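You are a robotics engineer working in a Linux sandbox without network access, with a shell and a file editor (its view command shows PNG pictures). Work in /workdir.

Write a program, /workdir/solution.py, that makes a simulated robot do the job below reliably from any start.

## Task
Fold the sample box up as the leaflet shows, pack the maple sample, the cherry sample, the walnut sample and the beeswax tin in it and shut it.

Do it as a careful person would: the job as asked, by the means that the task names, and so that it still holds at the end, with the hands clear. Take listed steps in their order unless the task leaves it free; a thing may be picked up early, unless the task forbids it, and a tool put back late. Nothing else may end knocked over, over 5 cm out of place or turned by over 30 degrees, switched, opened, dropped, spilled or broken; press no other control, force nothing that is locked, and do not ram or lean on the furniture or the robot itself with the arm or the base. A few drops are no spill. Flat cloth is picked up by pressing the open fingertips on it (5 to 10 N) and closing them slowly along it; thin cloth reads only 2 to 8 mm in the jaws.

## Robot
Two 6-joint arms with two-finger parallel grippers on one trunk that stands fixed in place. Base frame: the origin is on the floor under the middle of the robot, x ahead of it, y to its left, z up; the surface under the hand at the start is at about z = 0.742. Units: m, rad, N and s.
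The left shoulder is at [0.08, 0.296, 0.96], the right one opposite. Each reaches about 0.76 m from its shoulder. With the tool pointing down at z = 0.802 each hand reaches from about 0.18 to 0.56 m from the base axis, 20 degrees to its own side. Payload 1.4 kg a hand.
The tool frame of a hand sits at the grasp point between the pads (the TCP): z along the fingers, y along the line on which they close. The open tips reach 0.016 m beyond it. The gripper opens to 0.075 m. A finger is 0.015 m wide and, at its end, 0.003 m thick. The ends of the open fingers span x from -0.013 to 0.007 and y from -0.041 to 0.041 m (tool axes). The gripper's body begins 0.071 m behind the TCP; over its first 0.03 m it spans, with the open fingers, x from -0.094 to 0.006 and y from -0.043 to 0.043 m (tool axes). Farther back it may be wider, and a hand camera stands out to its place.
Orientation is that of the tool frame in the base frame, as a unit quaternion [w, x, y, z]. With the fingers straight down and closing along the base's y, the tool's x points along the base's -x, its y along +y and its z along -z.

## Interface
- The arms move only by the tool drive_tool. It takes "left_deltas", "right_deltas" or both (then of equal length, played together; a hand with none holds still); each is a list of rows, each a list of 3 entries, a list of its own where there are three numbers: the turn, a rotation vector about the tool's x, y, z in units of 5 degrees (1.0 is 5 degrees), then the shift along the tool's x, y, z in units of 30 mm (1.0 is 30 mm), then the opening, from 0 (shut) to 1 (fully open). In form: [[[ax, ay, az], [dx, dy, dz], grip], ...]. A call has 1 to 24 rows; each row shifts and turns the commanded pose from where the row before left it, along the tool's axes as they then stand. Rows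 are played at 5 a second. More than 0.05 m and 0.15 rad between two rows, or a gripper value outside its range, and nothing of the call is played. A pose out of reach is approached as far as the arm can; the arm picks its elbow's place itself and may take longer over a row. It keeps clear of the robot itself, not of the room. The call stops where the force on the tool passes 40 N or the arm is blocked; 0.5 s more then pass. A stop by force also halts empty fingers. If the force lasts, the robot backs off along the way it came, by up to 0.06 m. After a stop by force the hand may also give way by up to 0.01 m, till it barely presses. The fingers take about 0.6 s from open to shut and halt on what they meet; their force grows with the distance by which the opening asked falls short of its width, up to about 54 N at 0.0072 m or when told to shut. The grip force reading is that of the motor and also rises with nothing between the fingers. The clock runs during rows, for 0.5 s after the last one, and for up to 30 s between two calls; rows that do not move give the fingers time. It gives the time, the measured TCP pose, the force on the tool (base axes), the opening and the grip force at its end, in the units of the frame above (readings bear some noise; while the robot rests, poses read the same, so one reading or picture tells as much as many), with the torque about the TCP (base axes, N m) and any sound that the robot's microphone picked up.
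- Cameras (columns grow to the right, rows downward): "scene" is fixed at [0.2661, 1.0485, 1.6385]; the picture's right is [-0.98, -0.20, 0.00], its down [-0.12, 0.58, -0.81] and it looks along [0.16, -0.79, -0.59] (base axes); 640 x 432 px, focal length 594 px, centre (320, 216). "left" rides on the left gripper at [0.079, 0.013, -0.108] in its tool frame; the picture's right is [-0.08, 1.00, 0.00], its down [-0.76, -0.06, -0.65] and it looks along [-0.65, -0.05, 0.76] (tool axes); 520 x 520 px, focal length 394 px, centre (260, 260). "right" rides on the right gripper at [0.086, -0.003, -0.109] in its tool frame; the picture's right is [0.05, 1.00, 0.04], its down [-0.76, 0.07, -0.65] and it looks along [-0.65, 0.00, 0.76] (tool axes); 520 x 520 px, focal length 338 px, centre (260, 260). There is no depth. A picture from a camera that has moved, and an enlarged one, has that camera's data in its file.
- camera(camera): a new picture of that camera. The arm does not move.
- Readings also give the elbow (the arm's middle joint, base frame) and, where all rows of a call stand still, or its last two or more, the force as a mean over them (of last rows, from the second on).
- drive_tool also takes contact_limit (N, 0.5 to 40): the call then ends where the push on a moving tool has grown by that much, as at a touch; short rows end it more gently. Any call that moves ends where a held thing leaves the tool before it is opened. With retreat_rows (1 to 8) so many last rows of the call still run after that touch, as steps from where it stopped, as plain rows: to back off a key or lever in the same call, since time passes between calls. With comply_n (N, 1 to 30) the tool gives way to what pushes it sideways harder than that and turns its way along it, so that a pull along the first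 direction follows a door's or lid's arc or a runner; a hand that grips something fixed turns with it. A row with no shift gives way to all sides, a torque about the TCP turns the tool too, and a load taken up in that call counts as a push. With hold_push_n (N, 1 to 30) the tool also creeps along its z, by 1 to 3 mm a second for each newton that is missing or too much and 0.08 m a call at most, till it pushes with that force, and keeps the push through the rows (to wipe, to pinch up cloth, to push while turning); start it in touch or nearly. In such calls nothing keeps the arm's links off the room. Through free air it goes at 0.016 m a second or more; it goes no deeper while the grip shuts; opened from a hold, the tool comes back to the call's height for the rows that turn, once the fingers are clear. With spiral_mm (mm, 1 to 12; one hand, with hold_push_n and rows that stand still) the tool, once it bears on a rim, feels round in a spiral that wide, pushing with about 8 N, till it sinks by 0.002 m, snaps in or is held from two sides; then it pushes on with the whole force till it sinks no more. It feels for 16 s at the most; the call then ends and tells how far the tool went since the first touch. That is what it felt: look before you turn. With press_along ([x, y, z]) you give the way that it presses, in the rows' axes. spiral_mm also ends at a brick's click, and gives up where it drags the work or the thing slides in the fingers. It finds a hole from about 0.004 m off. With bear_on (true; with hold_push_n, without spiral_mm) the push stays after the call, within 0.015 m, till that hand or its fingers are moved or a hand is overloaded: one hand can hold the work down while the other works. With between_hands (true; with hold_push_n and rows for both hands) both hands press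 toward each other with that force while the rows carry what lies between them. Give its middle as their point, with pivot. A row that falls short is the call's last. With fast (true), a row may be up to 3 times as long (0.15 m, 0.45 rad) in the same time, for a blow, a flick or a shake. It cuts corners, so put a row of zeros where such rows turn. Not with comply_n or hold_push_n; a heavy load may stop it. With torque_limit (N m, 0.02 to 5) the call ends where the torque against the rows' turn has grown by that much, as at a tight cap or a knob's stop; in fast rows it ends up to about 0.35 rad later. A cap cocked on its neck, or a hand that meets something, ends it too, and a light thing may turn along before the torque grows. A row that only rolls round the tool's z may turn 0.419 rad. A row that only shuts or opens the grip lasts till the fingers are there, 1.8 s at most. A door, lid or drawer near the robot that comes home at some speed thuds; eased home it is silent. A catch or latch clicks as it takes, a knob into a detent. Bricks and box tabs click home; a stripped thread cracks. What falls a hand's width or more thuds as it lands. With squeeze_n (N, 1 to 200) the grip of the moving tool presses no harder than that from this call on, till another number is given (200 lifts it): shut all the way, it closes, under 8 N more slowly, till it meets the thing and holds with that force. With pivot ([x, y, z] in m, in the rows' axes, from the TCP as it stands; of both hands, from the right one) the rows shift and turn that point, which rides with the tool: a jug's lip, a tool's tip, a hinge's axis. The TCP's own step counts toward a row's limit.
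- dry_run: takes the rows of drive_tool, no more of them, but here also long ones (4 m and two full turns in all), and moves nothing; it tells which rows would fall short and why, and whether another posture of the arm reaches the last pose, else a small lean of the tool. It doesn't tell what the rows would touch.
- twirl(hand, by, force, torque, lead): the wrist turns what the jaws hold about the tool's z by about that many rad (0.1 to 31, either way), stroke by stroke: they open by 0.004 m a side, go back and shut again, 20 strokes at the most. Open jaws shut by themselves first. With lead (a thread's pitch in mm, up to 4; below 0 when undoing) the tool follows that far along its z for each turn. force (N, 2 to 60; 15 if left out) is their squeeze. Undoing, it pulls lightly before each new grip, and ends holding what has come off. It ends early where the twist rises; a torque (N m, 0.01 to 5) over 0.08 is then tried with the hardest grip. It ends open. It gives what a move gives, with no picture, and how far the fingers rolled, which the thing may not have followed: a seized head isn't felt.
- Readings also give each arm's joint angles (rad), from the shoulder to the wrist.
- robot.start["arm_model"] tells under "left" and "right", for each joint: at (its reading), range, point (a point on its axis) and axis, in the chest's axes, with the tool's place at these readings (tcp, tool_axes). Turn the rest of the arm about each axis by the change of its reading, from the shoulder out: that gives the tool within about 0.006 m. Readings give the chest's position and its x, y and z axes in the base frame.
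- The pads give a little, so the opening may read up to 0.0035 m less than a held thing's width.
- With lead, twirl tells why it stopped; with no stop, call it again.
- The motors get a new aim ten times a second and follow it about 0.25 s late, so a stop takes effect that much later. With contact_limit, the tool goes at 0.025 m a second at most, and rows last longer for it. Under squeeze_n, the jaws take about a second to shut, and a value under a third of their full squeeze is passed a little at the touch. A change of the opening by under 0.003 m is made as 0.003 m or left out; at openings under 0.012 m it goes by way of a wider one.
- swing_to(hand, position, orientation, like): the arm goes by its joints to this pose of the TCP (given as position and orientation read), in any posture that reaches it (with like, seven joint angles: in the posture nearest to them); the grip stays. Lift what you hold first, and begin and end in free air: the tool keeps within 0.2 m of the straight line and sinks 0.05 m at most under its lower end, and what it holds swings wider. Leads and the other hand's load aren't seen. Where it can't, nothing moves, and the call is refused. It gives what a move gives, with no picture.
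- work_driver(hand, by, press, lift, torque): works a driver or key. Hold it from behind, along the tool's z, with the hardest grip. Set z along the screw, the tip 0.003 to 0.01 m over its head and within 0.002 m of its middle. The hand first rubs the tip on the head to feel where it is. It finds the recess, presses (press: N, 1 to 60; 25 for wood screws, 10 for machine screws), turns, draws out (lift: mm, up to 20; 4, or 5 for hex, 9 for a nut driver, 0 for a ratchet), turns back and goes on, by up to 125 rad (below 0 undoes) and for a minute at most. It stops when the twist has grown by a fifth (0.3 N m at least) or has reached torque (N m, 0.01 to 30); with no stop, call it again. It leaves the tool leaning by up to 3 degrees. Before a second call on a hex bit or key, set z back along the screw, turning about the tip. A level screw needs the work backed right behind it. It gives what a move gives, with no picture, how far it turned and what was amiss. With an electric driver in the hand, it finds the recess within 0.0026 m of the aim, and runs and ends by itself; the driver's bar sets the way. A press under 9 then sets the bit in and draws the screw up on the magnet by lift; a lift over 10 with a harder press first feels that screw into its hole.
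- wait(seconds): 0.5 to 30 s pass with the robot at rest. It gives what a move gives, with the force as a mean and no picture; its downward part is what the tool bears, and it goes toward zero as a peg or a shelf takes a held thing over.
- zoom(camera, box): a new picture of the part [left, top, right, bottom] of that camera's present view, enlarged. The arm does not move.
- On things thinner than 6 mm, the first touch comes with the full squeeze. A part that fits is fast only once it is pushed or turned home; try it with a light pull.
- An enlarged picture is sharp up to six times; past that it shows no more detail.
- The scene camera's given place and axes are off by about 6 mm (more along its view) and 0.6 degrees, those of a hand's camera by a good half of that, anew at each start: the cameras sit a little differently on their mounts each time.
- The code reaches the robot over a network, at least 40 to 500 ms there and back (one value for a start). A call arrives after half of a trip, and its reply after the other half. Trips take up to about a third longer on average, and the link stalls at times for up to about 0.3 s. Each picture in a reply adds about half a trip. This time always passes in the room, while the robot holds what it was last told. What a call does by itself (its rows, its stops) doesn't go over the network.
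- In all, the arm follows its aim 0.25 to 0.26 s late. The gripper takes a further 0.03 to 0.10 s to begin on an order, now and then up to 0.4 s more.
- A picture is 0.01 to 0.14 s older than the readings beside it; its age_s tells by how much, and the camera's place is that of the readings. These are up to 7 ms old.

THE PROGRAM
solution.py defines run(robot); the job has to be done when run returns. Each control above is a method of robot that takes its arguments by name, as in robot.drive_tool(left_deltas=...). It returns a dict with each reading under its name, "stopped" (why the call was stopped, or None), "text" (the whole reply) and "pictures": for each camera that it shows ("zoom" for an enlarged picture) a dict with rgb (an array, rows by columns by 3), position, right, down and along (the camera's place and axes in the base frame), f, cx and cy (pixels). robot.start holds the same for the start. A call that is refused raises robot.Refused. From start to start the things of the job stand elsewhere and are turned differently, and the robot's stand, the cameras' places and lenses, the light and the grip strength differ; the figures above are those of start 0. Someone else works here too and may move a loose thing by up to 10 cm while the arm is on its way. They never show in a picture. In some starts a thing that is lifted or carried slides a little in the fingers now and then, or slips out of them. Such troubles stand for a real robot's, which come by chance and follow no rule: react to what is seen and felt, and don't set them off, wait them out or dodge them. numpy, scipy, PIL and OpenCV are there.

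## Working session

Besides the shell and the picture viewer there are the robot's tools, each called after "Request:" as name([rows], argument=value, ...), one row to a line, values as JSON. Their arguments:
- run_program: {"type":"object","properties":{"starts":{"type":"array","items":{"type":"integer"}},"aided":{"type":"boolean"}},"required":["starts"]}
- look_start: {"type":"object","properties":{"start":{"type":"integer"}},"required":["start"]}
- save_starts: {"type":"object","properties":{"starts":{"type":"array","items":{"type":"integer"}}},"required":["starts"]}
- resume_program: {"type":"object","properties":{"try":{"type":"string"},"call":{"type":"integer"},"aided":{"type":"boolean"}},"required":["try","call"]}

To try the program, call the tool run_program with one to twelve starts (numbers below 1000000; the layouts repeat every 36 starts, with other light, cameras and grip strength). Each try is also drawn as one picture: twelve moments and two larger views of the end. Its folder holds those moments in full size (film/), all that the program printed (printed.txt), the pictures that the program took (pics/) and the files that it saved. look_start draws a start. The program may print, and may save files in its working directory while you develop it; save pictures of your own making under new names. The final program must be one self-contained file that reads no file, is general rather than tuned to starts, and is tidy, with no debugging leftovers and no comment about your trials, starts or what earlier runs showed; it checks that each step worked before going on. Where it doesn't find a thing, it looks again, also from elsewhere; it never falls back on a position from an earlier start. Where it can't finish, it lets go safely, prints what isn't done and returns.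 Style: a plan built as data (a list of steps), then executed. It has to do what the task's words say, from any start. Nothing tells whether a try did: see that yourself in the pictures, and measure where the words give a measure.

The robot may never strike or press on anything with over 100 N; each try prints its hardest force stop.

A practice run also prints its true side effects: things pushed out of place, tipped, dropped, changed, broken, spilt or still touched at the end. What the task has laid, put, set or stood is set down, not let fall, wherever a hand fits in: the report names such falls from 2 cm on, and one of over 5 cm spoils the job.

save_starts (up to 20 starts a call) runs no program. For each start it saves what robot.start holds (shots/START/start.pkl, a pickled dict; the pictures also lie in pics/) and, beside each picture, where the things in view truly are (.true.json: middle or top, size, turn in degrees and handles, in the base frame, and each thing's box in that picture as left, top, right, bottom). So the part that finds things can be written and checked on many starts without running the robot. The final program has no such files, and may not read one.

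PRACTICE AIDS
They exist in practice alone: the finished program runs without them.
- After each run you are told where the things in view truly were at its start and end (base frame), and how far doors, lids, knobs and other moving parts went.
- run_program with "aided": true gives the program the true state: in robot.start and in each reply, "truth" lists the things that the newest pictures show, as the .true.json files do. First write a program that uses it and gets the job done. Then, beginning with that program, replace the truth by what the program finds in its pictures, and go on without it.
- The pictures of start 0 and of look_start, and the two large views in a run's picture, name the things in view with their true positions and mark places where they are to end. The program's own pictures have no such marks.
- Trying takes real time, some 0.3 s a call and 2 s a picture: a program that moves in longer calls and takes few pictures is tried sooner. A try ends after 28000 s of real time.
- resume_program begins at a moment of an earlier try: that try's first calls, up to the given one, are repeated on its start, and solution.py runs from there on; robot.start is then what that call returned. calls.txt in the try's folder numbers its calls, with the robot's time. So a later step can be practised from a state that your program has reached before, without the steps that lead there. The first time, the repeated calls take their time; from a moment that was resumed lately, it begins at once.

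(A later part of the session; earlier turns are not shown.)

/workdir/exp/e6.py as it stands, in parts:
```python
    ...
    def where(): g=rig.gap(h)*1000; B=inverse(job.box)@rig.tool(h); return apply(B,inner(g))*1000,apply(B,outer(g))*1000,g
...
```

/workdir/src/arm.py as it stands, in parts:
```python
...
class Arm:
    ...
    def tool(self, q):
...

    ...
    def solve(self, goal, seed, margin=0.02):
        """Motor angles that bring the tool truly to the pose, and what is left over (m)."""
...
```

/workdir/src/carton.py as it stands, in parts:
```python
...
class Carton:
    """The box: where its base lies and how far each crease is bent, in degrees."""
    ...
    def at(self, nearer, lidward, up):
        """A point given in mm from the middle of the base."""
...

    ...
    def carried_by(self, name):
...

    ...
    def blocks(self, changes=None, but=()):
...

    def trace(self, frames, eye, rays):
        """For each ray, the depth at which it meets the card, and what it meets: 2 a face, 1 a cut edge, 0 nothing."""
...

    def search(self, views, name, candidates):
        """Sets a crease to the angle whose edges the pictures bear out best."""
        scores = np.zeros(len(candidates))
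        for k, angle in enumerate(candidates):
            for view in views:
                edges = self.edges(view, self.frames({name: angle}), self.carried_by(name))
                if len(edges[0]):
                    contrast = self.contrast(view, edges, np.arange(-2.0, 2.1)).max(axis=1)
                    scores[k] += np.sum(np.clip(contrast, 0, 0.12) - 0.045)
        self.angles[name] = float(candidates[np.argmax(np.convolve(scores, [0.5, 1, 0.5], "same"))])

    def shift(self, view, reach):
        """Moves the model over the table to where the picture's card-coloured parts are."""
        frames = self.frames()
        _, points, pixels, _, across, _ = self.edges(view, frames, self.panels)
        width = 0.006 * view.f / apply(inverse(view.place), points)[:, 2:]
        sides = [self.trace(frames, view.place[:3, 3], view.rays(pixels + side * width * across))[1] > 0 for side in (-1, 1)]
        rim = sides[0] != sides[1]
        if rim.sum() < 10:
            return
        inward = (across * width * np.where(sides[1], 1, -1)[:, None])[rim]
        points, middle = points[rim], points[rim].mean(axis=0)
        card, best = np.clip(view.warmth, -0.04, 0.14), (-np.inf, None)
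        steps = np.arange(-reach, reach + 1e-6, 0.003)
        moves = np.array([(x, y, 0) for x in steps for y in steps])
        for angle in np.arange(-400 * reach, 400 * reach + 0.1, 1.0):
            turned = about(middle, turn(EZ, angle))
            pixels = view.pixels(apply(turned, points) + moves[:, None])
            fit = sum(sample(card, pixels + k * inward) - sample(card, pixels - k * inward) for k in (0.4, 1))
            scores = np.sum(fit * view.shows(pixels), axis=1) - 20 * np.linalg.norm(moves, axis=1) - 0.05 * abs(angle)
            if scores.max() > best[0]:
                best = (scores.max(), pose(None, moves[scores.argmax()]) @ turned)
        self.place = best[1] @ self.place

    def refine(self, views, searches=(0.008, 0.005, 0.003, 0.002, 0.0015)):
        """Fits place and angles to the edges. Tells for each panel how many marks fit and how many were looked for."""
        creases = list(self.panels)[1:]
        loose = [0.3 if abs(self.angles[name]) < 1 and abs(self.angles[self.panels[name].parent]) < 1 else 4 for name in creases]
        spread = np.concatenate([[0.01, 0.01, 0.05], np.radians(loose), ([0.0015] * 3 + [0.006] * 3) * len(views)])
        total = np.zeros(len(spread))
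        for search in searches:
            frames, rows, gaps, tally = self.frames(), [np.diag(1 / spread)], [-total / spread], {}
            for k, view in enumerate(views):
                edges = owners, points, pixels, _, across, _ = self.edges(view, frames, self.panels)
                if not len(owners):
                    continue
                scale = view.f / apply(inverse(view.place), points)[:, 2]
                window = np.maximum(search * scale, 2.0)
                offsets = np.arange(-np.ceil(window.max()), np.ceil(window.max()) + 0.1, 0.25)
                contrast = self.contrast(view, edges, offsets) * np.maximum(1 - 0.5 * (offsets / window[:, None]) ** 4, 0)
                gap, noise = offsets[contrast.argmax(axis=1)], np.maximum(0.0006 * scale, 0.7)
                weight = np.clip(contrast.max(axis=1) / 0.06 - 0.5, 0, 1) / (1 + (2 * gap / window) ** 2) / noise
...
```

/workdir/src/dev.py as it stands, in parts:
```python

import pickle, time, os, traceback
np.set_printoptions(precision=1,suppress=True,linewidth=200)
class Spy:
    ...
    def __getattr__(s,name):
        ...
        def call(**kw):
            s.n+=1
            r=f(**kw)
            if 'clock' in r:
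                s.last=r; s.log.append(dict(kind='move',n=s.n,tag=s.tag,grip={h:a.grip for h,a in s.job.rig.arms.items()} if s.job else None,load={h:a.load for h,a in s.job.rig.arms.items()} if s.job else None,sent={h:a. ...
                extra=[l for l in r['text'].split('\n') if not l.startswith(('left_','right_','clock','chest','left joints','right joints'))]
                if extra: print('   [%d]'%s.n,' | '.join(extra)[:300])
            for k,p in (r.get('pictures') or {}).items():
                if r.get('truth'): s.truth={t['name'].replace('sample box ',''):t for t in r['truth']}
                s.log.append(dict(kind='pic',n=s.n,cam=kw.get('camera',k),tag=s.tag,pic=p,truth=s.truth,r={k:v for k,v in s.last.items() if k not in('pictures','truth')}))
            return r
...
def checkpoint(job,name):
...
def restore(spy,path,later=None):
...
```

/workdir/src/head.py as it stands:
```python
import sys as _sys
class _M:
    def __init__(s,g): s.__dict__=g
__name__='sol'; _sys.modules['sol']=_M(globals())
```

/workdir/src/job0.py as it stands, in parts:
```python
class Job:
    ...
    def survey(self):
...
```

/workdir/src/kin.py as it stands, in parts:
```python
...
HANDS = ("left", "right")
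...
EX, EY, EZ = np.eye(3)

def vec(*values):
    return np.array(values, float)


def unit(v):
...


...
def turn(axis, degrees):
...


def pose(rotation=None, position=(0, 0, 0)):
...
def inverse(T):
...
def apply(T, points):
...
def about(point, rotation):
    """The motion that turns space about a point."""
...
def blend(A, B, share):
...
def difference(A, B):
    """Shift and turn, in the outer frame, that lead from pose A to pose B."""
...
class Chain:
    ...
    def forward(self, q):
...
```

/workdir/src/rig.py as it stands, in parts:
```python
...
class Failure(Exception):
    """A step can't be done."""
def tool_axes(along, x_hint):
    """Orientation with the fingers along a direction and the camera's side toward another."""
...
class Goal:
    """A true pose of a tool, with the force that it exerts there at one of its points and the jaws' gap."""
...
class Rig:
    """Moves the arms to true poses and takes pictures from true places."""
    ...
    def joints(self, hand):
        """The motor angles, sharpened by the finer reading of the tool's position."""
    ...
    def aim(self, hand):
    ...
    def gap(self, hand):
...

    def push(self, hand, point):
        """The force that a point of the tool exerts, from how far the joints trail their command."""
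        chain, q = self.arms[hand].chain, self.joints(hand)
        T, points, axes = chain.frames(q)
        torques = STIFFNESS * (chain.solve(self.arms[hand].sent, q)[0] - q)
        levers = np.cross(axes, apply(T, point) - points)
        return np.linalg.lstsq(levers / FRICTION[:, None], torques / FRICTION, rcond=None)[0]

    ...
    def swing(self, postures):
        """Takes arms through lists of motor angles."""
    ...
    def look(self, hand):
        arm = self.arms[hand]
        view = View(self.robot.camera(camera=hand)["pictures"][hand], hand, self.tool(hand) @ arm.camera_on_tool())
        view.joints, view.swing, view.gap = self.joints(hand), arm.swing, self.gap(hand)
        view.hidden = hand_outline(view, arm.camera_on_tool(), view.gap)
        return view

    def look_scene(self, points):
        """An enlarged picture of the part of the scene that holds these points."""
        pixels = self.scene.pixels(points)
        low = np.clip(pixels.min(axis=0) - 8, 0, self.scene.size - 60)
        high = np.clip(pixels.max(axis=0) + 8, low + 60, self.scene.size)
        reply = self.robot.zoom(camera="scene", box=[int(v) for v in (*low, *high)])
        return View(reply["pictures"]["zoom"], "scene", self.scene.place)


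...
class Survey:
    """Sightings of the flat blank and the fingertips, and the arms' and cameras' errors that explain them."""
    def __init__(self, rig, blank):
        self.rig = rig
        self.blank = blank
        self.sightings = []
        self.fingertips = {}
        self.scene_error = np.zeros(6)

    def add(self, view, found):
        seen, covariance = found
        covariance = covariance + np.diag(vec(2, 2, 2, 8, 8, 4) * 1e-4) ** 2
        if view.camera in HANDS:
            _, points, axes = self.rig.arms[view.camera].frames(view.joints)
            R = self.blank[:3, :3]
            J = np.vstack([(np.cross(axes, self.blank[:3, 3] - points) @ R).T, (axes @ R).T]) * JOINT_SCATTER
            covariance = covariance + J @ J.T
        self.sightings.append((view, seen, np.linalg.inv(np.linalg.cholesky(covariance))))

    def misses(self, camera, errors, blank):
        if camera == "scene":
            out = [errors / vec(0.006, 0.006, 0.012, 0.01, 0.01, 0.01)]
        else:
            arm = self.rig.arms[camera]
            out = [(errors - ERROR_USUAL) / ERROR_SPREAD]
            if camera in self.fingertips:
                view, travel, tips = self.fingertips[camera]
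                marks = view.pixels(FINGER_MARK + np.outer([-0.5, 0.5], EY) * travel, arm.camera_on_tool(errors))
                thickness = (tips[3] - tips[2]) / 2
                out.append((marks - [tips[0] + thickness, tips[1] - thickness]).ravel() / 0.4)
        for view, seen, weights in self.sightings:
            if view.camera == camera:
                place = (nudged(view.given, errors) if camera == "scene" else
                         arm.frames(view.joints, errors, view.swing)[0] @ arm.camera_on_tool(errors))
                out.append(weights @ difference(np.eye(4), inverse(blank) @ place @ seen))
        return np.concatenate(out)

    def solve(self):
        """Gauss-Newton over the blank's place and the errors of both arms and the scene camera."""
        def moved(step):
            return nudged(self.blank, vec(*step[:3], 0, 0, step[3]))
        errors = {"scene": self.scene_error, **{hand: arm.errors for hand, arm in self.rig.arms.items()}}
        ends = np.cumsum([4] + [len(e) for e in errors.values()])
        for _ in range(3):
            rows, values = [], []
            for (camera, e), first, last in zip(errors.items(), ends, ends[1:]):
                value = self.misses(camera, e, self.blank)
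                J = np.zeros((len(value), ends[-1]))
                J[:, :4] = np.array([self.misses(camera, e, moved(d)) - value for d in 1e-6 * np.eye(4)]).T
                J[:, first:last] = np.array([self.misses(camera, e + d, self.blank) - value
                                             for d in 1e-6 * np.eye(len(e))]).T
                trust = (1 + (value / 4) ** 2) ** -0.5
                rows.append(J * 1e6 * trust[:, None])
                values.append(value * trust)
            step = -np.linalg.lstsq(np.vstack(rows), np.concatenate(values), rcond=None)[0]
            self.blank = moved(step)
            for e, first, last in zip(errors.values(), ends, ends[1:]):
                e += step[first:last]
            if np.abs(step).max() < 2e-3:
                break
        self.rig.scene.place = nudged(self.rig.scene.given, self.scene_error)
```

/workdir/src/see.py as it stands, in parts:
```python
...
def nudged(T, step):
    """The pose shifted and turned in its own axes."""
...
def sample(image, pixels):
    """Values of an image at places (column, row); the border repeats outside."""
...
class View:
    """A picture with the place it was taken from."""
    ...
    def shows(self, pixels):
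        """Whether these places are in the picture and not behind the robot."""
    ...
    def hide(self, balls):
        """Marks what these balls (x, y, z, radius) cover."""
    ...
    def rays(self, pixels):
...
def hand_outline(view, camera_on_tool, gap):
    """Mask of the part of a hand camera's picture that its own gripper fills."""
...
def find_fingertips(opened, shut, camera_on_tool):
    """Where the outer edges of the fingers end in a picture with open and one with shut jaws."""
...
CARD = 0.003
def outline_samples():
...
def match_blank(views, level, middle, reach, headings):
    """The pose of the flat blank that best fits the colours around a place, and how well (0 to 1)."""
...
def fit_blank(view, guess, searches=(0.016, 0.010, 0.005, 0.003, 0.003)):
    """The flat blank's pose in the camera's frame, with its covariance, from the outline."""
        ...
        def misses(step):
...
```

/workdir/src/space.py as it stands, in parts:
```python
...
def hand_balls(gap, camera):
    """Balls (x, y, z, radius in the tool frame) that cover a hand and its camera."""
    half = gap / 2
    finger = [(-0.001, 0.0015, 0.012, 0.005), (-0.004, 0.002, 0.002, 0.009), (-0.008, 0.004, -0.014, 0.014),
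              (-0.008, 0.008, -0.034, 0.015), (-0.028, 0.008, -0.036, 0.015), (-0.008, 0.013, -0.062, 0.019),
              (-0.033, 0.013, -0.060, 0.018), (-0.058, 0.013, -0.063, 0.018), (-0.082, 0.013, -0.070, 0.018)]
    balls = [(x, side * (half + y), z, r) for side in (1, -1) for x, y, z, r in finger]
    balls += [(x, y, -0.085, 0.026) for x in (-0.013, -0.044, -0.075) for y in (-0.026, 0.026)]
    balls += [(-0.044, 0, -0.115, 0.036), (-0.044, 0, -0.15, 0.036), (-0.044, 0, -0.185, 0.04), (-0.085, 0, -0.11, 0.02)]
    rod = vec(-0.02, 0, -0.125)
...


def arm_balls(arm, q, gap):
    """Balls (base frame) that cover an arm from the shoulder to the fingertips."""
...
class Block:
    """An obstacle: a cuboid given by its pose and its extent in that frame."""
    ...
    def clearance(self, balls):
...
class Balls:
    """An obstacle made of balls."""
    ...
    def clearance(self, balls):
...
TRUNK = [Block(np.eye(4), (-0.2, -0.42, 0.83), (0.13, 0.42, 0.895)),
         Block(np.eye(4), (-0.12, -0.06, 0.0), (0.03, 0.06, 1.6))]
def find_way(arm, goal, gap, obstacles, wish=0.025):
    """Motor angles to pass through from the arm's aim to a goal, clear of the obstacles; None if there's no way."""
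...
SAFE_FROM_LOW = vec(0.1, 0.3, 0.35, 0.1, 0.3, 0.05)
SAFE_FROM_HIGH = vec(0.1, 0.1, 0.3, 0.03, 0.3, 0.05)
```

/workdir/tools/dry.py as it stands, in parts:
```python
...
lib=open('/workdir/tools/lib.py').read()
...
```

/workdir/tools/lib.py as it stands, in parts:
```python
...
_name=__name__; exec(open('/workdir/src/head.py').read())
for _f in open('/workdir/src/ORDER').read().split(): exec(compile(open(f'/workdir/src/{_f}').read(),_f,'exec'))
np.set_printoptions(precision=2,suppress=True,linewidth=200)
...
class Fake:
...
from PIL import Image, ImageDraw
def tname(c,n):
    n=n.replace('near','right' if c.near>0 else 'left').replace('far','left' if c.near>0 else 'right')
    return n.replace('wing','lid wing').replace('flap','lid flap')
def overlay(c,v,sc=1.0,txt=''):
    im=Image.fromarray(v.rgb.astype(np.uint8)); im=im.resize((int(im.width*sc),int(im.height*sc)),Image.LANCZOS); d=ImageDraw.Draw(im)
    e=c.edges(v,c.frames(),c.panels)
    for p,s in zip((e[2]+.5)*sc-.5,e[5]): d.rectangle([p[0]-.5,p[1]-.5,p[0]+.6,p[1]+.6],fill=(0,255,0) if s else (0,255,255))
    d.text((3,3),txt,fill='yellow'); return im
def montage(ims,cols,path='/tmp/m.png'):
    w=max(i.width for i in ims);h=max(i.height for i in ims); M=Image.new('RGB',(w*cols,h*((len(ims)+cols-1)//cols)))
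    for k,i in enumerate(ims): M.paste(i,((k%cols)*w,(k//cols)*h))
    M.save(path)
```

```bash
cd /workdir && python3 - <<'E'
import re
s=open('src/carton.py').read()
a=s.index('    def search(self'); b=s.index('    def refine(self')
s=s[:a]+'''    def search(self, views, name, candidates):
        """Sets a crease to the angle whose edges the pictures bear out best."""
        scores = -0.002 * np.abs(candidates - self.angles[name])
        for k, angle in enumerate(candidates):
            for view in views:
                edges = self.edges(view, self.frames({name: angle}), self.carried_by(name))
                if len(edges[0]):
                    contrast = self.contrast(view, edges, np.arange(-2.0, 2.1)).max(axis=1)
                    scores[k] += np.sum(np.clip(contrast, 0, 0.11) - 0.065)
        self.angles[name] = float(candidates[np.argmax(np.convolve(np.pad(scores, 1, "edge"), [0.5, 1, 0.5], "valid"))])

    def shift(self, views, names, reach):
        """Moves the model over the table to where the pictures' card-coloured parts are."""
        frames, middle = self.frames(), self.at(0, 40, 0)
        steps, angles = np.arange(-reach, reach + 1e-6, 0.003), np.arange(-round(330 * reach), round(330 * reach) + 1)
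        moves = np.array([(x, y, 0) for x in steps for y in steps])
        scores = -0.1 * np.abs(angles)[:, None] - 40 * np.linalg.norm(moves, axis=1)
        for view in views:
            _, points, pixels, _, across, _ = self.edges(view, frames, names)
            inward = across * 0.006 * view.f / apply(inverse(view.place), points)[:, 2:]
            ahead, behind = (self.trace(frames, view.place[:3, 3], view.rays(pixels + k * inward))[1] > 0 for k in (1, -1))
            inward, points = (inward * np.where(ahead, 1, -1)[:, None])[ahead != behind], points[ahead != behind]
            card = np.clip(view.warmth, -0.04, 0.14)
            for k, angle in enumerate(angles if len(points) else ()):
                pixels = view.pixels(apply(about(middle, turn(EZ, angle)), points) + moves[:, None])
                fit = sum(sample(card, pixels + run * inward) - sample(card, pixels - run * inward) for run in (0.4, 1))
                scores[k] += np.sum(np.where(view.shows(pixels), fit, 0.2), axis=1)
        k, move = np.unravel_index(scores.argmax(), scores.shape)
        self.place = pose(None, moves[move]) @ about(middle, turn(EZ, angles[k])) @ self.place

    def track(self, views, unsure, reach):
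        """Finds the box again; unsure gives the span of angles in which to look for the creases that were worked."""
        sure = [name for name in self.panels if not any(name in self.carried_by(other) for other in unsure)]
        self.shift(views, sure, reach)
        self.refine(views, sure, (0.008, 0.005, 0.003, 0.002))
        for name, (low, high) in unsure.items():
            self.search(views, name, np.arange(low, high + 1, 1.5))
        return self.refine(views, list(self.panels), (0.004, 0.003, 0.002, 0.0015))

'''+s[b:]
s=s.replace("def refine(self, views, searches=(0.008, 0.005, 0.003, 0.002, 0.0015)):","def refine(self, views, names, searches):")
s=s.replace("edges = owners, points, pixels, _, across, _ = self.edges(view, frames, self.panels)","edges = owners, points, pixels, _, across, _ = self.edges(view, frames, names)")
s=s.replace("""np.radians(loose), ([0.0015] * 3 + [0.006] * 3) * len(views)])""","""np.radians(loose)] + [
            np.repeat((0.004, 0.003) if view.camera == "scene" else (0.001, 0.005), 3) for view in views])""")
open('src/carton.py','w').write(s)

s=open('src/rig.py').read()
s=s.replace("""        self.blank = blank
        self.sightings""","""        self.blanks = [blank]
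        self.sightings""")
s=s.replace("R = self.blank[:3, :3]","R = self.blanks[-1][:3, :3]").replace("self.blank[:3, 3] - points","self.blanks[-1][:3, 3] - points")
s=s.replace("self.sightings.append((view, seen, np","self.sightings.append((view, len(self.blanks) - 1, seen, np")
s=s.replace("def misses(self, camera, errors, blank):","def misses(self, camera, errors, blanks):").replace("for view, seen, weights in","for view, stage, seen, weights in").replace("inverse(blank) @ place @ seen","inverse(blanks[stage]) @ place @ seen")
s=s.replace("""            return nudged(self.blank, vec(*step[:3], 0, 0, step[3]))
""","""            return [nudged(blank, vec(u, v, step[0], 0, 0, angle))
                    for blank, (u, v, angle) in zip(self.blanks, step[1:ends[0]].reshape(-1, 3))]
""").replace("np.cumsum([4] +","np.cumsum([1 + 3 * len(self.blanks)] +").replace("e, self.blank)","e, self.blanks)").replace("e + d, self.blank)","e + d, self.blanks)")
s=s.replace("J[:, :4] = np.array([self.misses(camera, e, moved(d)) - value for d in 1e-6 * np.eye(4)]).T","J[:, :ends[0]] = np.array([self.misses(camera, e, moved(d)) - value for d in 1e-6 * np.eye(ends[0])]).T").replace("self.blank = moved(step)","self.blanks = moved(step)")
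s=s.replace("""view.gap)
        return view
""","""view.gap)
        view.hide(self.balls(other_hand(hand)))
        return view
""").replace("""        return View(reply["pictures"]["zoom"], "scene", self.scene.place)
""","""        view = View(reply["pictures"]["zoom"], "scene", self.scene.place)
        view.hide(np.vstack([self.balls(hand) for hand in HANDS]))
        return view
""").replace('''    def push(self''','''    def balls(self, hand):
        return arm_balls(self.arms[hand], self.joints(hand), self.gap(hand))

    def push(self''')
open('src/rig.py','w').write(s)
s=open('src/kin.py').read()
s=s.replace('''def vec(''','''def other_hand(hand):
    return HANDS[hand == "left"]


def vec(''',1)
open('src/kin.py','w').write(s)
s=open('src/space.py').read()
s=s.replace("for side in (1, -1) for x, y, z, r in finger]","for x, y, z, r in finger for side in (1, -1)]")
open('src/space.py','w').write(s)
E
cat > src/job.py <<'E'


# ---------------------------------------------------------------- moving and looking

TIP = vec(-0.001, 0, 0.017)
USUAL_POSTURE = vec(0.5, 0.5, 1.4, 1, 1.57, 0)
PARKED = vec(-0.3, -0.7, 2.2, 1.2, 1.57, 0)


def tip_at(R, point, tip=TIP):
    return pose(R, point - R @ tip)


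def raised(T, height):
    return pose(None, height * EZ) @ T


class Bench:
    """What is known of the workplace, and how the arms get about in it."""

    def __init__(self, robot):
        self.rig = Rig(robot)
        self.table = 0.742
        self.leaflet = [Block(np.eye(4), (0.68, -0.4, 0), (1, 0.2, 1.05))]
        self.carton = None
        self.items = {}

    def low_things(self, but=()):
        """The table and what lies on it, but for some panels or items."""
        return ([Block(np.eye(4), (0.1, -2, 0), (2, 2, self.table))] + (self.carton.blocks(but=but) if self.carton else [])
                + [item.block() for name, item in self.items.items() if name not in but])

    def travel(self, hand, q, extra=()):
        arm = self.rig.arms[hand]
        obstacles = TRUNK + self.leaflet + self.low_things() + [Balls(self.rig.balls(other_hand(hand)))] + list(extra)
        way = find_way(arm, q, self.rig.gap(hand), obstacles)
        if way is None or not self.rig.swing({hand: way}):
            raise Failure(f"the {hand} arm finds no free way")

    def park(self, hand):
        self.travel(hand, PARKED)

    def postures(self, hand, poses):
        """Motor angles for a series of poses; None if one is out of reach."""
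        arm, found = self.rig.arms[hand], [USUAL_POSTURE]
        for T in poses:
            if np.linalg.norm(apply(T, (-0.044, 0, -0.166)) - arm.chain.points[0] - 0.04 * EZ) > 0.62:
                return None
            q, miss = arm.solve(T, found[-1])
            if miss > 5e-4:
                return None
            found.append(q)
        return found[1:]

    def choose(self, hand, options, gap=0.0, but=(), avoid=(), fingers=6):
        """Of options (cost, poses, anything), the cheapest that leaves room: (motor angles, poses, anything)."""
        arm, best = self.rig.arms[hand], (np.inf, None)
        high, low = TRUNK + self.leaflet, self.low_things(but)
        for cost, poses, payload in sorted(options, key=lambda option: option[0]):
            if cost >= best[0]:
                break
            postures, room = self.postures(hand, poses), 1.0
            for q in postures or ():
                balls = arm_balls(arm, q, gap)
                room = min(room, np.min((q - arm.chain.low) / SAFE_FROM_LOW), np.min((arm.chain.high - q) / SAFE_FROM_HIGH),
                           *((thing.clearance(balls) - 0.008) / 0.025 for thing in high),
                           *((thing.clearance(balls) - 0.012) / 0.04 for thing in avoid),
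                           *(thing.clearance(balls[fingers:]) / 0.012 for thing in low))
            if postures and room > 0 and cost + 40 * (1 - room) < best[0]:
                best = (cost + 40 * (1 - room), (postures, poses, payload))
        if best[1] is None:
            raise Failure(f"the {hand} hand has no room")
        print('   choose', hand, 'cost %.0f' % best[0], 'z', self.carton.place[:3,:3].T@best[1][1][0][:3,2]*100, 'q', np.degrees(best[1][0][0]).round()) #D
        return best[1]

    def leanings(self, hand, point):
        """(Cost, orientation) of a hand that points down at a place."""
        home = unit((self.rig.arms[hand].chain.points[0] - point) * (1, 1, 0))
        for lean in range(0, 51, 10):
            for aside in (0, -30, 30, -60, 60, -90, 90) if lean else (0,):
                tilt = turn(np.cross(EZ, turn(EZ, aside) @ home), lean)
                for roll in (0, -45, 45, -90, 90):
                    yield lean / 2 + abs(aside) / 30 + abs(roll) / 30, tilt @ tool_axes(-EZ, turn(EZ, roll) @ home)

    def swept(self, hand, postures, gap):
        return Balls(np.vstack([arm_balls(self.rig.arms[hand], q, gap) for q in postures]))

    def hold(self, hand, spots, avoid, force=18):
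        """Presses the box to the table with the shut fingers at one of the spots, clear of what is to be avoided."""
        self.let_go(hand)
        options = [(cost + 2 * k, [raised(tip_at(R, spot), height) for height in (0.03, 0, 0.07)], None)
                   for k, spot in enumerate(spots) for cost, R in self.leanings(hand, spot)]
        postures, (above, T, _), _ = self.choose(hand, options, avoid=avoid)
        self.set_gap(hand, 0)
        if self.swept(hand, postures, 0).clearance(self.rig.balls(other_hand(hand))) < 0.03:
            self.park(other_hand(hand))
        self.travel(hand, postures[0])
        self.rig.move({hand: [Goal(raised(T, -0.001)), Goal(T, -force * EZ, TIP)]}, speed=0.06)

    def let_go(self, hand, height=0.06):
        """Lifts a hand that presses on something."""
        if self.rig.arms[hand].load.any():
            T = self.rig.aim(hand)
            self.rig.move({hand: [Goal(T), Goal(raised(T, 0.01), rows=2), Goal(raised(T, height))]})

    def set_gap(self, hand, gap):
        if abs(self.rig.arms[hand].grip * 0.075 - gap) > 1e-4:
            self.rig.move({hand: Goal(self.rig.aim(hand), gap=gap)}, rest=1, squeeze_n=200)

    def viewpoint(self, hand, point, toward):
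        """Takes a hand to where its camera looks down on a point, from about the given side."""
        arm, options = self.rig.arms[hand], []
        sight = arm.mount[:3, :3] @ unit((0, -0.17, 1))
        for aside in range(-150, 181, 30):
            for lean in (-20, 0, 20):
                for sideways in (0, -20, 20):
                    R = tool_axes(-EZ, turn(EZ, aside) @ toward) @ turn(EY, -lean) @ turn(EX, sideways)
                    for distance in (0.33, 0.39):
                        T = tip_at(R, point, arm.mount[:3, 3] + distance * sight)
                        options.append((abs(aside) / 4 + (lean + 20) / 5 + abs(sideways) / 10 + 30 * distance, [T], None))
        margin = Block(np.eye(4), (0.1, -2, 0), (2, 2, self.table + 0.02))
        postures, _, _ = self.choose(hand, options, self.rig.gap(hand), fingers=0,
                                     avoid=[Balls(self.rig.balls(other_hand(hand))), margin])
        self.travel(hand, postures[0])

    def watch(self, hand, unsure=None, reach=0.015):
        """Finds the box and its creases anew, with one hand's camera and the scene camera."""
        corners = self.carton.corners()
        views = [self.rig.look(hand), self.rig.look_scene(np.vstack([corners, corners + 0.05 * EZ]))]
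        before = copy.deepcopy(self.carton), [v.place.copy() for v in views] #D
        tally = self.carton.track(views, unsure or {}, reach)
        report(self, views, before, unsure, reach, tally) #D
        return tally
E
cat > src/survey.py <<'E'

    # ------------------------------------------------------------ learning the arms' errors

    def survey_postures(self, hand, blank, count):
        """Postures, as unlike each other and the earlier ones as may be, from which a hand sees much of the blank."""
        arm, random = self.rig.arms[hand], np.random.default_rng(1)
        points, other = apply(blank, outline_samples()[0]), Balls(self.rig.balls(other_hand(hand)))
        view = View(self.rig.robot.start["pictures"][hand], hand)
        view.hidden = hand_outline(view, arm.mount, 0)
        found = []
        for _ in range(12000):
            q = random.uniform((-0.5, -0.2, 0.35, -0.2, 0.7, -1.9), (1.4, 1.45, 2.4, 1.5, 2.4, 1.9))
            T = arm.chain.forward(q)
            if not 0.08 < T[2, 3] - self.table < 0.18 or np.linalg.norm(T[:2, 3] - points.mean(axis=0)[:2]) > 0.28:
                continue
            seen = points[view.shows(view.pixels(points, T @ arm.mount))]
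            if len(seen) > 170 and np.linalg.svd(seen - seen.mean(axis=0), compute_uv=False)[1] > 0.07 * len(seen) ** 0.5:
                balls = arm_balls(arm, q, 0)
                if (min(thing.clearance(balls) for thing in TRUNK) > 0.01
                        and min(thing.clearance(balls) for thing in self.leaflet + self.low_things()[:1] + [other]) > 0.06):
                    found.append(q)
        earlier = [arm.aim] + [view.joints for view, *_ in self.survey.sightings if view.camera == hand]
        rest, order = [], [arm.aim]
        for _ in range(min(count, len(found))):
            rest.append(found[np.argmax(cdist(found, earlier + rest, w=vec(3, 3, 2, 2, 3, 0.5)).min(axis=1))])
        while rest:
            order.append(rest.pop(np.argmin(cdist(rest, order[-1:]))))
        print('candidates', len(found)) #D
        return order[1:]

    def sight(self, view):
        """Adds a picture of the flat blank to the survey."""
        blank = self.survey.blanks[-1]
        heading = np.degrees(np.arctan2(blank[1, 0], blank[0, 0]))
        guess, _ = match_blank([view], blank[2, 3], apply(blank, (0, 0.07, 0)), 0.06, heading + np.arange(-10, 11, 2))
        found = fit_blank(view, guess)
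        if found:
            d = difference(blank, view.place @ found[0]); print(view.camera[0], (d[:3]*1000).round(), np.degrees(d[3:]), end='; ') #D
            self.survey.add(view, found)
            self.survey.solve()
            self.table = self.survey.blanks[-1][2, 3] - CARD / 2
        else: print('no fit', view.camera) #D
        return bool(found)

    def tour(self, hand, count):
        for q in self.survey_postures(hand, self.survey.blanks[-1], count):
            self.travel(hand, q, [Block(np.eye(4), (0.1, -2, 0), (2, 2, self.table + 0.035))])
            self.sight(self.rig.look(hand))
        self.park(hand)

    def calibrate(self):
        rig = self.rig
        views = [rig.scene] + [View(rig.robot.start["pictures"][hand], hand) for hand in HANDS]
        blank, _ = match_blank(views, self.table, (0.45, 0), 0.3, range(0, 360, 4))
        self.survey = Survey(rig, blank)
        for hand in HANDS:
            self.park(hand)
        self.sight(rig.look_scene(apply(blank, outline_samples()[0] * 1.15)))
        for hand in HANDS:
            arm = rig.arms[hand]
            place = apply(self.survey.blanks[-1], (0, 0.05, 0.085))
            way = unit((place - arm.chain.points[0]) * (1, 1, 0))
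            q, miss = arm.solve(pose(tool_axes(-EZ, -way), place - way * 0.07), vec(0.6, 0.5, 1.4, 1, 1.57, 0))
            self.travel(hand, q)
            rig.move({hand: Goal(rig.aim(hand), gap=0.075)}, rest=2)
            opened = rig.look(hand)
            rig.move({hand: Goal(rig.aim(hand), gap=0.0)}, rest=2)
            shut = rig.look(hand)
            tips = find_fingertips(opened, shut, arm.mount)
            self.survey.fingertips[hand] = (opened, opened.gap - shut.gap, tips)
            self.sight(shut)
            self.tour(hand, 7)
        self.carton = Carton(self.survey.blanks[-1])

    def recalibrate(self):
        self.survey.blanks.append(self.carton.place)
        for hand in HANDS:
            self.park(hand)
        self.sight(self.rig.look_scene(self.carton.corners()))
        for hand in HANDS:
            self.tour(hand, 7)
        self.carton.place = self.survey.blanks[-1]
E
cat > src/fold.py <<'E'


# ---------------------------------------------------------------- folding

class Job(Bench):
    def hand(self, role):
        """The hand at the box's "front" or the one at its "lid"."""
        return HANDS[(role == "lid") == (self.carton.near > 0)]

    def slide_blank(self, target):
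        """Drags the flat blank to a place with the fingertips of both hands."""
        carton, rig = self.carton, self.rig
        for _ in range(4):
            middle = pose(None, (0, 0.07, 0))
            miss = difference(carton.place @ middle, target @ middle)
            print('slide miss', miss[:2]*1000, np.degrees(miss[5:])) #D
            if np.linalg.norm(miss[:2]) < 0.012 and abs(miss[5]) < 0.05:
                return
            motions = [blend(carton.place @ middle, target @ middle, share) @ inverse(carton.place @ middle)
                       for share in np.linspace(0, 1.08, 7)]
            ways, avoid = {}, []
            for role, lidward in (("front", -50), ("lid", 210)):
                hand, spot = self.hand(role), carton.at(0, lidward, 1.5)
                track = [apply(motion, spot) for motion in motions]
                options = [(cost, [tip_at(R, p) for p in (spot + 0.03 * EZ, spot, track[3], track[-1], track[-1] + 0.06 * EZ)], R)
                           for cost, R in self.leanings(hand, spot)]
                postures, poses, R = self.choose(hand, options, avoid=avoid)
                avoid = [self.swept(hand, postures, 0)]
                self.travel(hand, postures[0])
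                pull = 5.5 * unit(track[-1] - spot) * min(1, np.linalg.norm(track[-1] - spot) / 0.02)
                ways[hand] = [Goal(poses[1], -15 * EZ, TIP)] + [Goal(tip_at(R, p), pull - 15 * EZ, TIP) for p in track[1:]]
            rig.move({hand: [Goal(way[0].pose)] + way for hand, way in ways.items()}, speed=0.03)
            stand = {hand: rig.tool(hand) for hand in HANDS}
            rig.move({hand: [Goal(T, -10 * EZ, TIP), Goal(T), Goal(raised(T, 0.05), rows=3)] for hand, T in stand.items()})
            self.park(self.hand("lid"))
            self.viewpoint(self.hand("front"), apply(target, (0, 0.04, 0)), carton.way(1, -1, 0))
            carton.place = target.copy()
            self.watch(self.hand("front"), reach=0.045)
        raise Failure("the blank doesn't slide to its place")
E
python3 - <<'E'
s=open('/workdir/src/dev.py').read()
s=s[:s.index('TIP=vec')].replace('import pickle,','import copy, pickle,')
s+='''
def tname(c,n):
    n=n.replace('near','right' if c.near>0 else 'left').replace('far','left' if c.near>0 else 'right')
    return n.replace('wing','lid wing').replace('flap','lid flap')
def short(n): return ''.join(w[0] for w in n.split()) if ' ' in n and 'wing' not in n else n.replace('ear ','').replace('ar ','')
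def report(job,views,before,unsure,reach,tally):
    spy=job.rig.robot; c=job.carton; T={}
    for e in [e for e in spy.log if e['kind']=='pic'][-len(views):]: T.update(e['truth'])
    spy.log.append(dict(kind='watch',n=spy.n,before=before,after=copy.deepcopy(c),places=[v.place for v in views],hidden=[np.packbits(v.hidden) for v in views],unsure=unsure,reach=reach,truth=T))
    out=[]
    for n,a in c.angles.items():
        t=T.get(tname(c,n),{}).get('now')
        if n in (unsure or {}) or (t is not None and abs(t-a)>3): out.append('%s=%.0f(%s)[%d/%d]'%(short(n),a,t,*tally[n]))
    d=difference(before[0].place,c.place); b=T.get('sample box')
    print('  [%d] watch'%spy.n,' '.join(out),'fit %d/%d'%tuple(sum(tally.values())),'moved',(d[:2]*1000).round(),'%.1f'%np.degrees(d[5]),*(('err',((c.place[:3,3]-b['centre'])*1000).round(),'tilt',b['tilt']) if b else ()))
def peek(job,cam='scene',tag=''):
    spy=job.rig.robot; spy.tag=tag
    if cam=='scene': c=job.carton.corners(); job.rig.look_scene(np.vstack([c,c+0.05*EZ]))
    else: spy.camera(camera=cam)
    spy.tag=''; print(f'  [{spy.n}] {tag}:',angles(spy))
def mm(job,p): return (apply(inverse(job.carton.place),p)*1000*(job.carton.near,1,1)).round(1)
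def dirn(job,f): return (job.carton.place[:3,:3].T@f*(job.carton.near,1,1)).round(1)
'''
open('/workdir/src/dev.py','w').write(s)
E
echo "kin.py see.py arm.py rig.py space.py carton.py job.py survey.py fold.py" > src/ORDER
cat > exp/a1.py <<'E'
def main(spy):
    job=spy.job=Job(spy); job.calibrate(); checkpoint(job,'cal')
    job.slide_blank(pose(turn(EZ,180),(0.40,0.07,job.carton.place[2,3]))); checkpoint(job,'slid')
    job.recalibrate(); checkpoint(job,'ready')
E
./mk a1
```

```text
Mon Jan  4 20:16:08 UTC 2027
```

Request:
run_program(starts=[12], aided=true)

```text
start 12: the program ran to its end; ended at 188 s after 78 calls; force stops 1, the hardest at 40 N; side effects: none; picture: runs/032_start12/film.png
truly, at the start (base frame, m): sample box middle [0.47, 0.077, 0.736], turned -169.0 degrees; maple sample middle [0.347, 0.424, 0.743], turned 20.0 degrees; sample box inside top [0.47, 0.075, 0.737], turned -169.0 degrees; cherry sample middle [0.718, 0.369, 0.743], turned -112.0 degrees; walnut sample middle [0.46, 0.465, 0.743], turned 63.0 degrees; beeswax tin middle [0.41, -0.308, 0.743], turned -160.0 degrees; sample box right front ear middle [0.33, 0.159, 0.736], turned to -0.0 degrees (shut 90.0, open 0.0); sample box right back ear middle [0.37, -0.051, 0.736], turned to 0.0 degrees (shut 90.0, open 0.0); sample box right side middle [0.35, 0.054, 0.736], turned to 0.0 degrees (shut 90.0, open 0.0); sample box inner wall middle [0.439, 0.238, 0.736], turned to -0.0 degrees (shut 90.0, open 0.0); sample box wall top middle [0.444, 0.21, 0.736], turned to -0.0 degrees (shut 90.0, open 0.0); sample box front wall middle [0.45, 0.182, 0.736], turned to -0.0 degrees (shut 90.0, open 0.0); sample box right lid wing middle [0.4, -0.153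, 0.736], turned to 0.0 degrees (shut 90.0, open 0.0); sample box back wall middle [0.49, -0.029, 0.736], turned to -0.0 degrees (shut 90.0, open 0.0); sample box lid middle [0.509, -0.129, 0.736], turned to 0.0 degrees (shut 90.0, open 0.0); sample box left front ear middle [0.57, 0.205, 0.736], turned to -0.0 degrees (shut 90.0, open 0.0)
truly, at the end (base frame, m): sample box middle [0.543, 0.064, 0.736], turned -171.0 degrees; maple sample middle [0.347, 0.424, 0.743], turned 20.0 degrees; sample box inside top [0.544, 0.063, 0.737], turned -171.0 degrees; cherry sample middle [0.718, 0.369, 0.743], turned -112.0 degrees; walnut sample middle [0.46, 0.465, 0.743], turned 63.0 degrees; beeswax tin middle [0.41, -0.308, 0.743], turned -160.0 degrees; sample box right front ear middle [0.406, 0.152, 0.736], turned to 0.0 degrees (shut 90.0, open 0.0); sample box right side middle [0.423, 0.046, 0.736], turned to -0.0 degrees (shut 90.0, open 0.0); sample box front wall middle [0.527, 0.17, 0.736], turned to 0.0 degrees (shut 90.0, open 0.0); sample box wall top middle [0.523, 0.199, 0.736], turned to 0.0 degrees (shut 90.0, open 0.0); sample box right back ear middle [0.439, -0.06, 0.736], turned to 0.2 degrees (shut 90.0, open 0.0); sample box inner wall middle [0.518, 0.227, 0.736], turned to 0.0 degrees (shut 90.0, open 0.0); sample box back wall middle [0.56, -0.042, 0.736], turned to -0.0 degrees (shut 90.0, open 0.0); sample box right lid wing middle [0.465, -0.163, 0.736], turned to 0.0 degrees (shut 90.0, open 0.0); sample box left front ear middle [0.648, 0.189, 0.736], turned to 0.0 degrees (shut 90.0, open 0.0); sample box left side middle [0.664, 0.083, 0.736], turned to 0.0 degrees (shut 90.0, open 0.0)
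truly, parts that move: sample box right front ear turns from 90 (shut) to 0 (open) degrees: -0 at the start, -0 to 0.2 on the way, 0 at the end; sample box right back ear turns from 90 (shut) to 0 (open) degrees: 0 at the start, 0 to 0.2 on the way, 0.2 at the end; sample box right side turns from 90 (shut) to 0 (open) degrees: 0 at the start, 0 to 0 on the way, -0 at the end; sample box inner wall turns from 90 (shut) to 0 (open) degrees: -0 at the start, -0 to -0 on the way, 0 at the end; sample box wall top turns from 90 (shut) to 0 (open) degrees: -0 at the start, -0 to -0 on the way, 0 at the end; sample box front wall turns from 90 (shut) to 0 (open) degrees: -0 at the start, -0 to -0 on the way, 0 at the end; sample box right lid wing turns from 90 (shut) to 0 (open) degrees: 0 at the start, 0 to 0 on the way, 0 at the end; sample box back wall turns from 90 (shut) to 0 (open) degrees: -0 at the start, -0 to -0 on the way, -0 at the end
5.   -1.] tilt 0
Traceback (most recent call last):
  File "solution.py", line 1210, in run
    try: main(spy)
         ~~~~^^^^^
  File "solution.py", line 1240, in main
    job.slide_blank(pose(turn(EZ,180),(0.40,0.07,job.carton.place[2,3]))); checkpoint(job,'slid')
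    ~~~~~~~~~~~~~~~^^^^^^^^^^^^^^^^^^^^^^^^^^^^^^^^^^^^^^^^^^^^^^^^^^^^^^
  File "solution.py", line 1169, in slide_blank
    raise Failure("the blank doesn't slide to its place")
sol.Failure: the blank doesn't slide to its place
................................................................................................................................................................................................................................................................................................................................................................................................................................................................................................................................................................................................................................................................................................................................................................................................................................................................................................................................................................................................................................................................................................................................................................................................................................................................................................................................................................................................................................................................................................................................................................................................................................................................................................................................................................................................................................................................................................................................................................................................................................................................................
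```

```bash
cd /workdir && ./out 80 600
```

```text
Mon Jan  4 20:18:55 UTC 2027
/workdir/runs/032_start12
s [ 1. -7. -1.] [-0.2 -0.3 -1.6]; l [ 5. 22. -4.] [2.1 5.  0.3]; candidates 127
l [-3.  1. -1.] [-0.2 -0.8 -0.3]; l [-3. -9.  3.] [-0.1 -0.3  0.1]; l [-6.  1. -1.] [-0.  1.  1.]; l [ 2. -4.  5.] [-0.4 -0.7  0.2]; l [3. 3. 6.] [-0.6  0.   0.5]; l [-5.  5.  3.] [-1.   0.4  0.1]; l [-1.  4. -3.] [-0.2 -0.1  0.2]; r [-17.  -1.  -6.] [-0.3  1.3 -0.7]; candidates 210
r [0. 3. 3.] [ 0.3  0.1 -0.4]; r [-5. -3. -5.] [-0.1 -0.   0.3]; r [-2.  8.  3.] [0.  0.8 0.3]; r [-6.  4.  6.] [0.3 0.1 0.3]; r [ 2. -4.  0.] [0.2 0.4 0.4]; r [ 1. -0. -1.] [-0.1  0.6  0.1]; r [ 1. -0.  0.] [-0.  -0.1 -0.1]; CHECKPOINT cal call 43 clock 94.8
slide miss [-87.3  -8.1] [-10.8]
   choose left cost 0 z [   0.    0. -100.] q [22. 61. 58. 65. 89. -2.]
   choose right cost 1 z [   0.    0. -100.] q [21. 73. 33. 74. 90.  0.]
   [46] stops so far: 1, the hardest at 40 N | stopped in row 8 (left hand): the force on the tool passed its limit at 40 N (the readings are from after the stop); the commanded pose is now the measured one
   [47] stops so far: 1, the hardest at 40 N
   [48] stops so far: 1, the hardest at 40 N
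   choose left cost 14 z [   0.    0. -100.] q [37. 30. 85. 70. 89.  2.]
   [49] stops so far: 1, the hardest at 40 N
  [51] watch  fit 16/476 moved [-38. -55.] -15.7 err [-108.  -62.   -1.] tilt 0
slide miss [56.7 52.8] [15.7]
   choose left cost 0 z [   0.    0. -100.] q [36. 49. 80. 55. 89. -2.]
   [52] stops so far: 1, the hardest at 40 N
   choose right cost 2 z [   0.    0. -100.] q [ 19.  23. 126.  32.  90.  39.]
   [53] stops so far: 1, the hardest at 40 N
   [54] stops so far: 1, the hardest at 40 N
   [55] stops so far: 1, the hardest at 40 N
   [56] stops so far: 1, the hardest at 40 N
   [57] stops so far: 1, the hardest at 40 N
   choose left cost 14 z [   0.    0. -100.] q [ 34.  31.  82.  71.  89. -28.]
   [58] stops so far: 1, the hardest at 40 N
  [60] watch  fit 19/459 moved [-36.  40.] -14.5 err [-137.  -14.   -1.] tilt 0
slide miss [ 53.6 -41.8] [14.5]
   choose left cost 0 z [   0.    0. -100.] q [23. 40. 97. 47. 89. -2.]
   [61] stops so far: 1, the hardest at 40 N
   choose right cost 0 z [   0.    0. -100.] q [ 40.  34. 107.  39.  89.   0.]
   [62] stops so far: 1, the hardest at 40 N
   [63] stops so far: 1, the hardest at 40 N
   [64] stops so far: 1, the hardest at 40 N
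   [65] stops so far: 1, the hardest at 40 N
   [66] stops so far: 1, the hardest at 40 N
   choose left cost 14 z [   0.    0. -100.] q [ 34.  31.  83.  70.  89. -26.]
   [67] stops so far: 1, the hardest at 40 N
  [69] watch  fit 17/462 moved [-35.  39.] -14.0 err [-159.   16.   -1.] tilt 0
slide miss [ 51.9 -41.3] [14.]
   choose left cost 0 z [   0.    0. -100.] q [23. 40. 97. 47. 89. -2.]
   [70] stops so far: 1, the hardest at 40 N
   choose right cost 0 z [   0.    0. -100.] q [ 39.  34. 107.  39.  89.   0.]
   [71] stops so far: 1, the hardest at 40 N
   [72] stops so far: 1, the hardest at 40 N
   [73] stops so far: 1, the hardest at 40 N
   [74] stops so far: 1, the hardest at 40 N
   [75] stops so far: 1, the hardest at 40 N
   choose left cost 14 z [   0.    0. -100.] q [ 34.  31.  83.  70.  89. -26.]
   [76] stops so far: 1, the hardest at 40 N
  [78] watch  fit 17/474 moved [-36. -11.] -15.2 err [-179.   -5.   -1.] tilt 0
Traceback (most recent call last):
  File "solution.py", line 1210, in run
    try: main(spy)
         ~~~~^^^^^
  File "solution.py", line 1240, in main
    job.slide_blank(pose(turn(EZ,180),(0.40,0.07,job.carton.place[2,3]))); checkpoint(job,'slid')
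    ~~~~~~~~~~~~~~~^^^^^^^^^^^^^^^^^^^^^^^^^^^^^^^^^^^^^^^^^^^^^^^^^^^^^^
  File "solution.py", line 1169, in slide_blank
    raise Failure("the blank doesn't slide to its place")
sol.Failure: the blank doesn't slide to its place
```

```bash
cd /workdir && sed -i "s/'left joints','right joints'))/'left joints','right joints','stops so far'))/" src/dev.py && cat >> tools/lib.py <<'E'
import copy
def rundir(r): return sorted(glob.glob('/workdir/runs/%s*'%('' if r=='last' else r)),key=lambda p:int(p.split('/')[-1].split('_')[0]))[-1]
def load_log(r): return pickle.load(open(rundir(r)+'/log.pkl','rb'))['log']
def load_job(p): r,n=p.split('/'); j,n,st=pickle.load(open(rundir(r)+'/ck_%s.pkl'%n,'rb')); j.rig.robot=Fake(st); return j
def mm(job,p): return (apply(inverse(job.carton.place),p)*1000*(job.carton.near,1,1)).round(1)
def dirn(job,f): return (job.carton.place[:3,:3].T@f*(job.carton.near,1,1)).round(1)
E
cat > /tmp/t.py <<'E'
exec(open('/workdir/tools/lib.py').read())
job=load_job('032/cal'); rig=job.rig; print(job.carton.place[:3,3]*1000)
for e in load_log('032'):
    if e['kind']=='move' and e['n'] in (44,45,46,47,54,55,56):
        rig.reply=r=e['r']
        for h in HANDS: print(e['n'],h,'aim',mm(job,apply(rig.arms[h].tool(e['aim'][h]),TIP)),'is',mm(job,apply(rig.tool(h),TIP)),r[h+'_force'],r[h+'_wrist_torque'],np.degrees(rig.joints(h)).round())
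E
python3 /tmp/t.py; sed -n 44,48p runs/032*/calls.txt | cut -c1-400
```

```text
44 98.7 s drive_tool
45 102.5 s drive_tool
46 105.0 s drive_tool
47 108.2 s drive_tool
48 111.8 s drive_toolTraceback (most recent call last):
  File "/tmp/t.py", line 1, in <module>
    exec(open('/workdir/tools/lib.py').read())
    ~~~~^^^^^^^^^^^^^^^^^^^^^^^^^^^^^^^^^^^^^^
  File "<string>", line 3, in <module>
  File "survey.py", line 4
    def survey_postures(self, hand, blank, count):
IndentationError: unexpected indent
```

```bash
cd /workdir && python3 - <<'E'
s=open('tools/lib.py').read()
s=s.replace("for _f in open('/workdir/src/ORDER').read().split(): exec(compile(open(f'/workdir/src/{_f}').read(),_f,'exec'))","_src=''.join(open(f'/workdir/src/{_f}').read() for _f in open('/workdir/src/ORDER').read().split()); open('/tmp/all.py','w').write(_src); exec(compile(_src,'/tmp/all.py','exec'))")
open('tools/lib.py','w').write(s)
E
python3 /tmp/t.py
```

```text
[474.17  76.81 735.19]
44 left aim [ -0.  -50.   31.5] is [  2.2 -52.7  31.8] [-2.9, 1.4, 0.2] [0.04, 0.04, 0.02] [22. 60. 59. 65. 89. -2.]
44 right aim [332.4 367.8 250.3] is [329.1 369.8 251.2] [0.1, 2.8, -0.1] [-0.02, 0.02, -0.02] [-17. -40. 126.  68.  91.   1.]
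45 left aim [ -0.  -50.   31.5] is [  2.3 -52.6  31.8] [-4.9, 3.6, 0.7] [0.03, 0.0, 0.0] [22. 60. 59. 65. 89. -2.]
45 right aim [ -0.  210.   31.5] is [  1.8 211.5  33.6] [-15.0, -5.6, 0.8] [0.05, -0.05, -0.03] [20. 72. 36. 73. 90.  0.]
46 left aim [ 40.8 -54.5   1.5] is [ -0.5 -50.6   1. ] [0.4, 0.3, 0.2] [0.01, 0.01, 0.0] [22. 64. 60. 60. 89. -2.]
46 right aim [ 71.5 203.7   1.5] is [  0.8 211.7   2.5] [-2.0, -0.5, 0.3] [0.01, 0.01, -0.01] [20. 75. 37. 69. 90.  0.]
47 left aim [ -1.2 -51.8  51.1] is [  0.3 -51.   47.1] [5.5, -2.0, -2.0] [-0.05, -0.09, 0.01] [22. 60. 56. 68. 89. -2.]
47 right aim [  0.5 213.8  52.5] is [  2.5 212.2  46.8] [1.1, 0.4, -0.5] [0.0, -0.04, 0.02] [20. 73. 30. 78. 90.  0.]
54 left aim [ 78.8 -35.9   1.5] is [ 75.4 -28.5  -0.7] [-2.2, -6.5, 13.8] [-0.17, -0.05, 0.01] [31. 52. 83. 48. 89. -6.]
54 right aim [156.1 212.3   1.5] is [210.6 227.   -3.6] [-12.2, -5.6, 13.7] [-0.05, -0.02, -0.05] [ 20.  39. 113.  40.  91.  40.]
55 left aim [ 62.1 -60.1   1.5] is [ 57.2 -50.9  -0.9] [-5.2, -6.7, 14.2] [-0.15, -0.12, 0.11] [ 28.  51.  85.  46.  89. -10.]
55 right aim [105.2 196.3   1.5] is [185.7 219.3  -3.5] [-13.2, -5.9, 14.0] [-0.23, 0.28, -0.03] [21. 48. 97. 53. 92. 41.]
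56 left aim [ 57.2 -50.9  49.1] is [ 59.1 -51.   43.4] [-2.9, 1.1, -0.8] [-0.06, -0.05, 0.02] [ 28.  46.  83.  54.  88. -10.]
56 right aim [185.3 220.5  46.5] is [186.7 220.9  40. ] [-1.5, 0.0, -2.4] [-0.01, -0.05, -0.02] [21. 42. 96. 60. 92. 40.]
```

```bash
cd /workdir && cat >> src/dev.py <<'E'
def s1(job,h,tip=None,tag=''):
    rig=job.rig; tip=TIP if tip is None else tip
    print('   ',tag,h[0],'aim',mm(job,apply(rig.aim(h),tip)),'is',mm(job,apply(rig.tool(h),tip)),'F',dirn(job,rig.reply[h+'_force']),'push',dirn(job,rig.push(h,tip)),'g%.1f'%(rig.gap(h)*1000))
E
cat > exp/a2.py <<'E'
def main(spy):
    job=restore(spy,'032/cal','032:45'); rig=job.rig; h='left'; T=raised(rig.aim(h),-0.03)
    for sp,rows,stop in ((0.03,1,0),(0.03,1,0),(0.06,1,0),(0.1,1,0),(0.03,10,0),(0.06,1,1),(0.06,1,1)):
        if stop: rig.move({h:Goal(T)},speed=sp); s1(job,h)
        ok=rig.move({h:[Goal(T),Goal(T,-15*EZ,TIP,rows=rows)]},speed=sp); s1(job,h,tag=f'{sp} {rows} {ok}')
        rig.move({h:[Goal(T),Goal(raised(T,0.03))]})
E
./mk a2
```

```text
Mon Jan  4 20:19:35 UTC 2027
```

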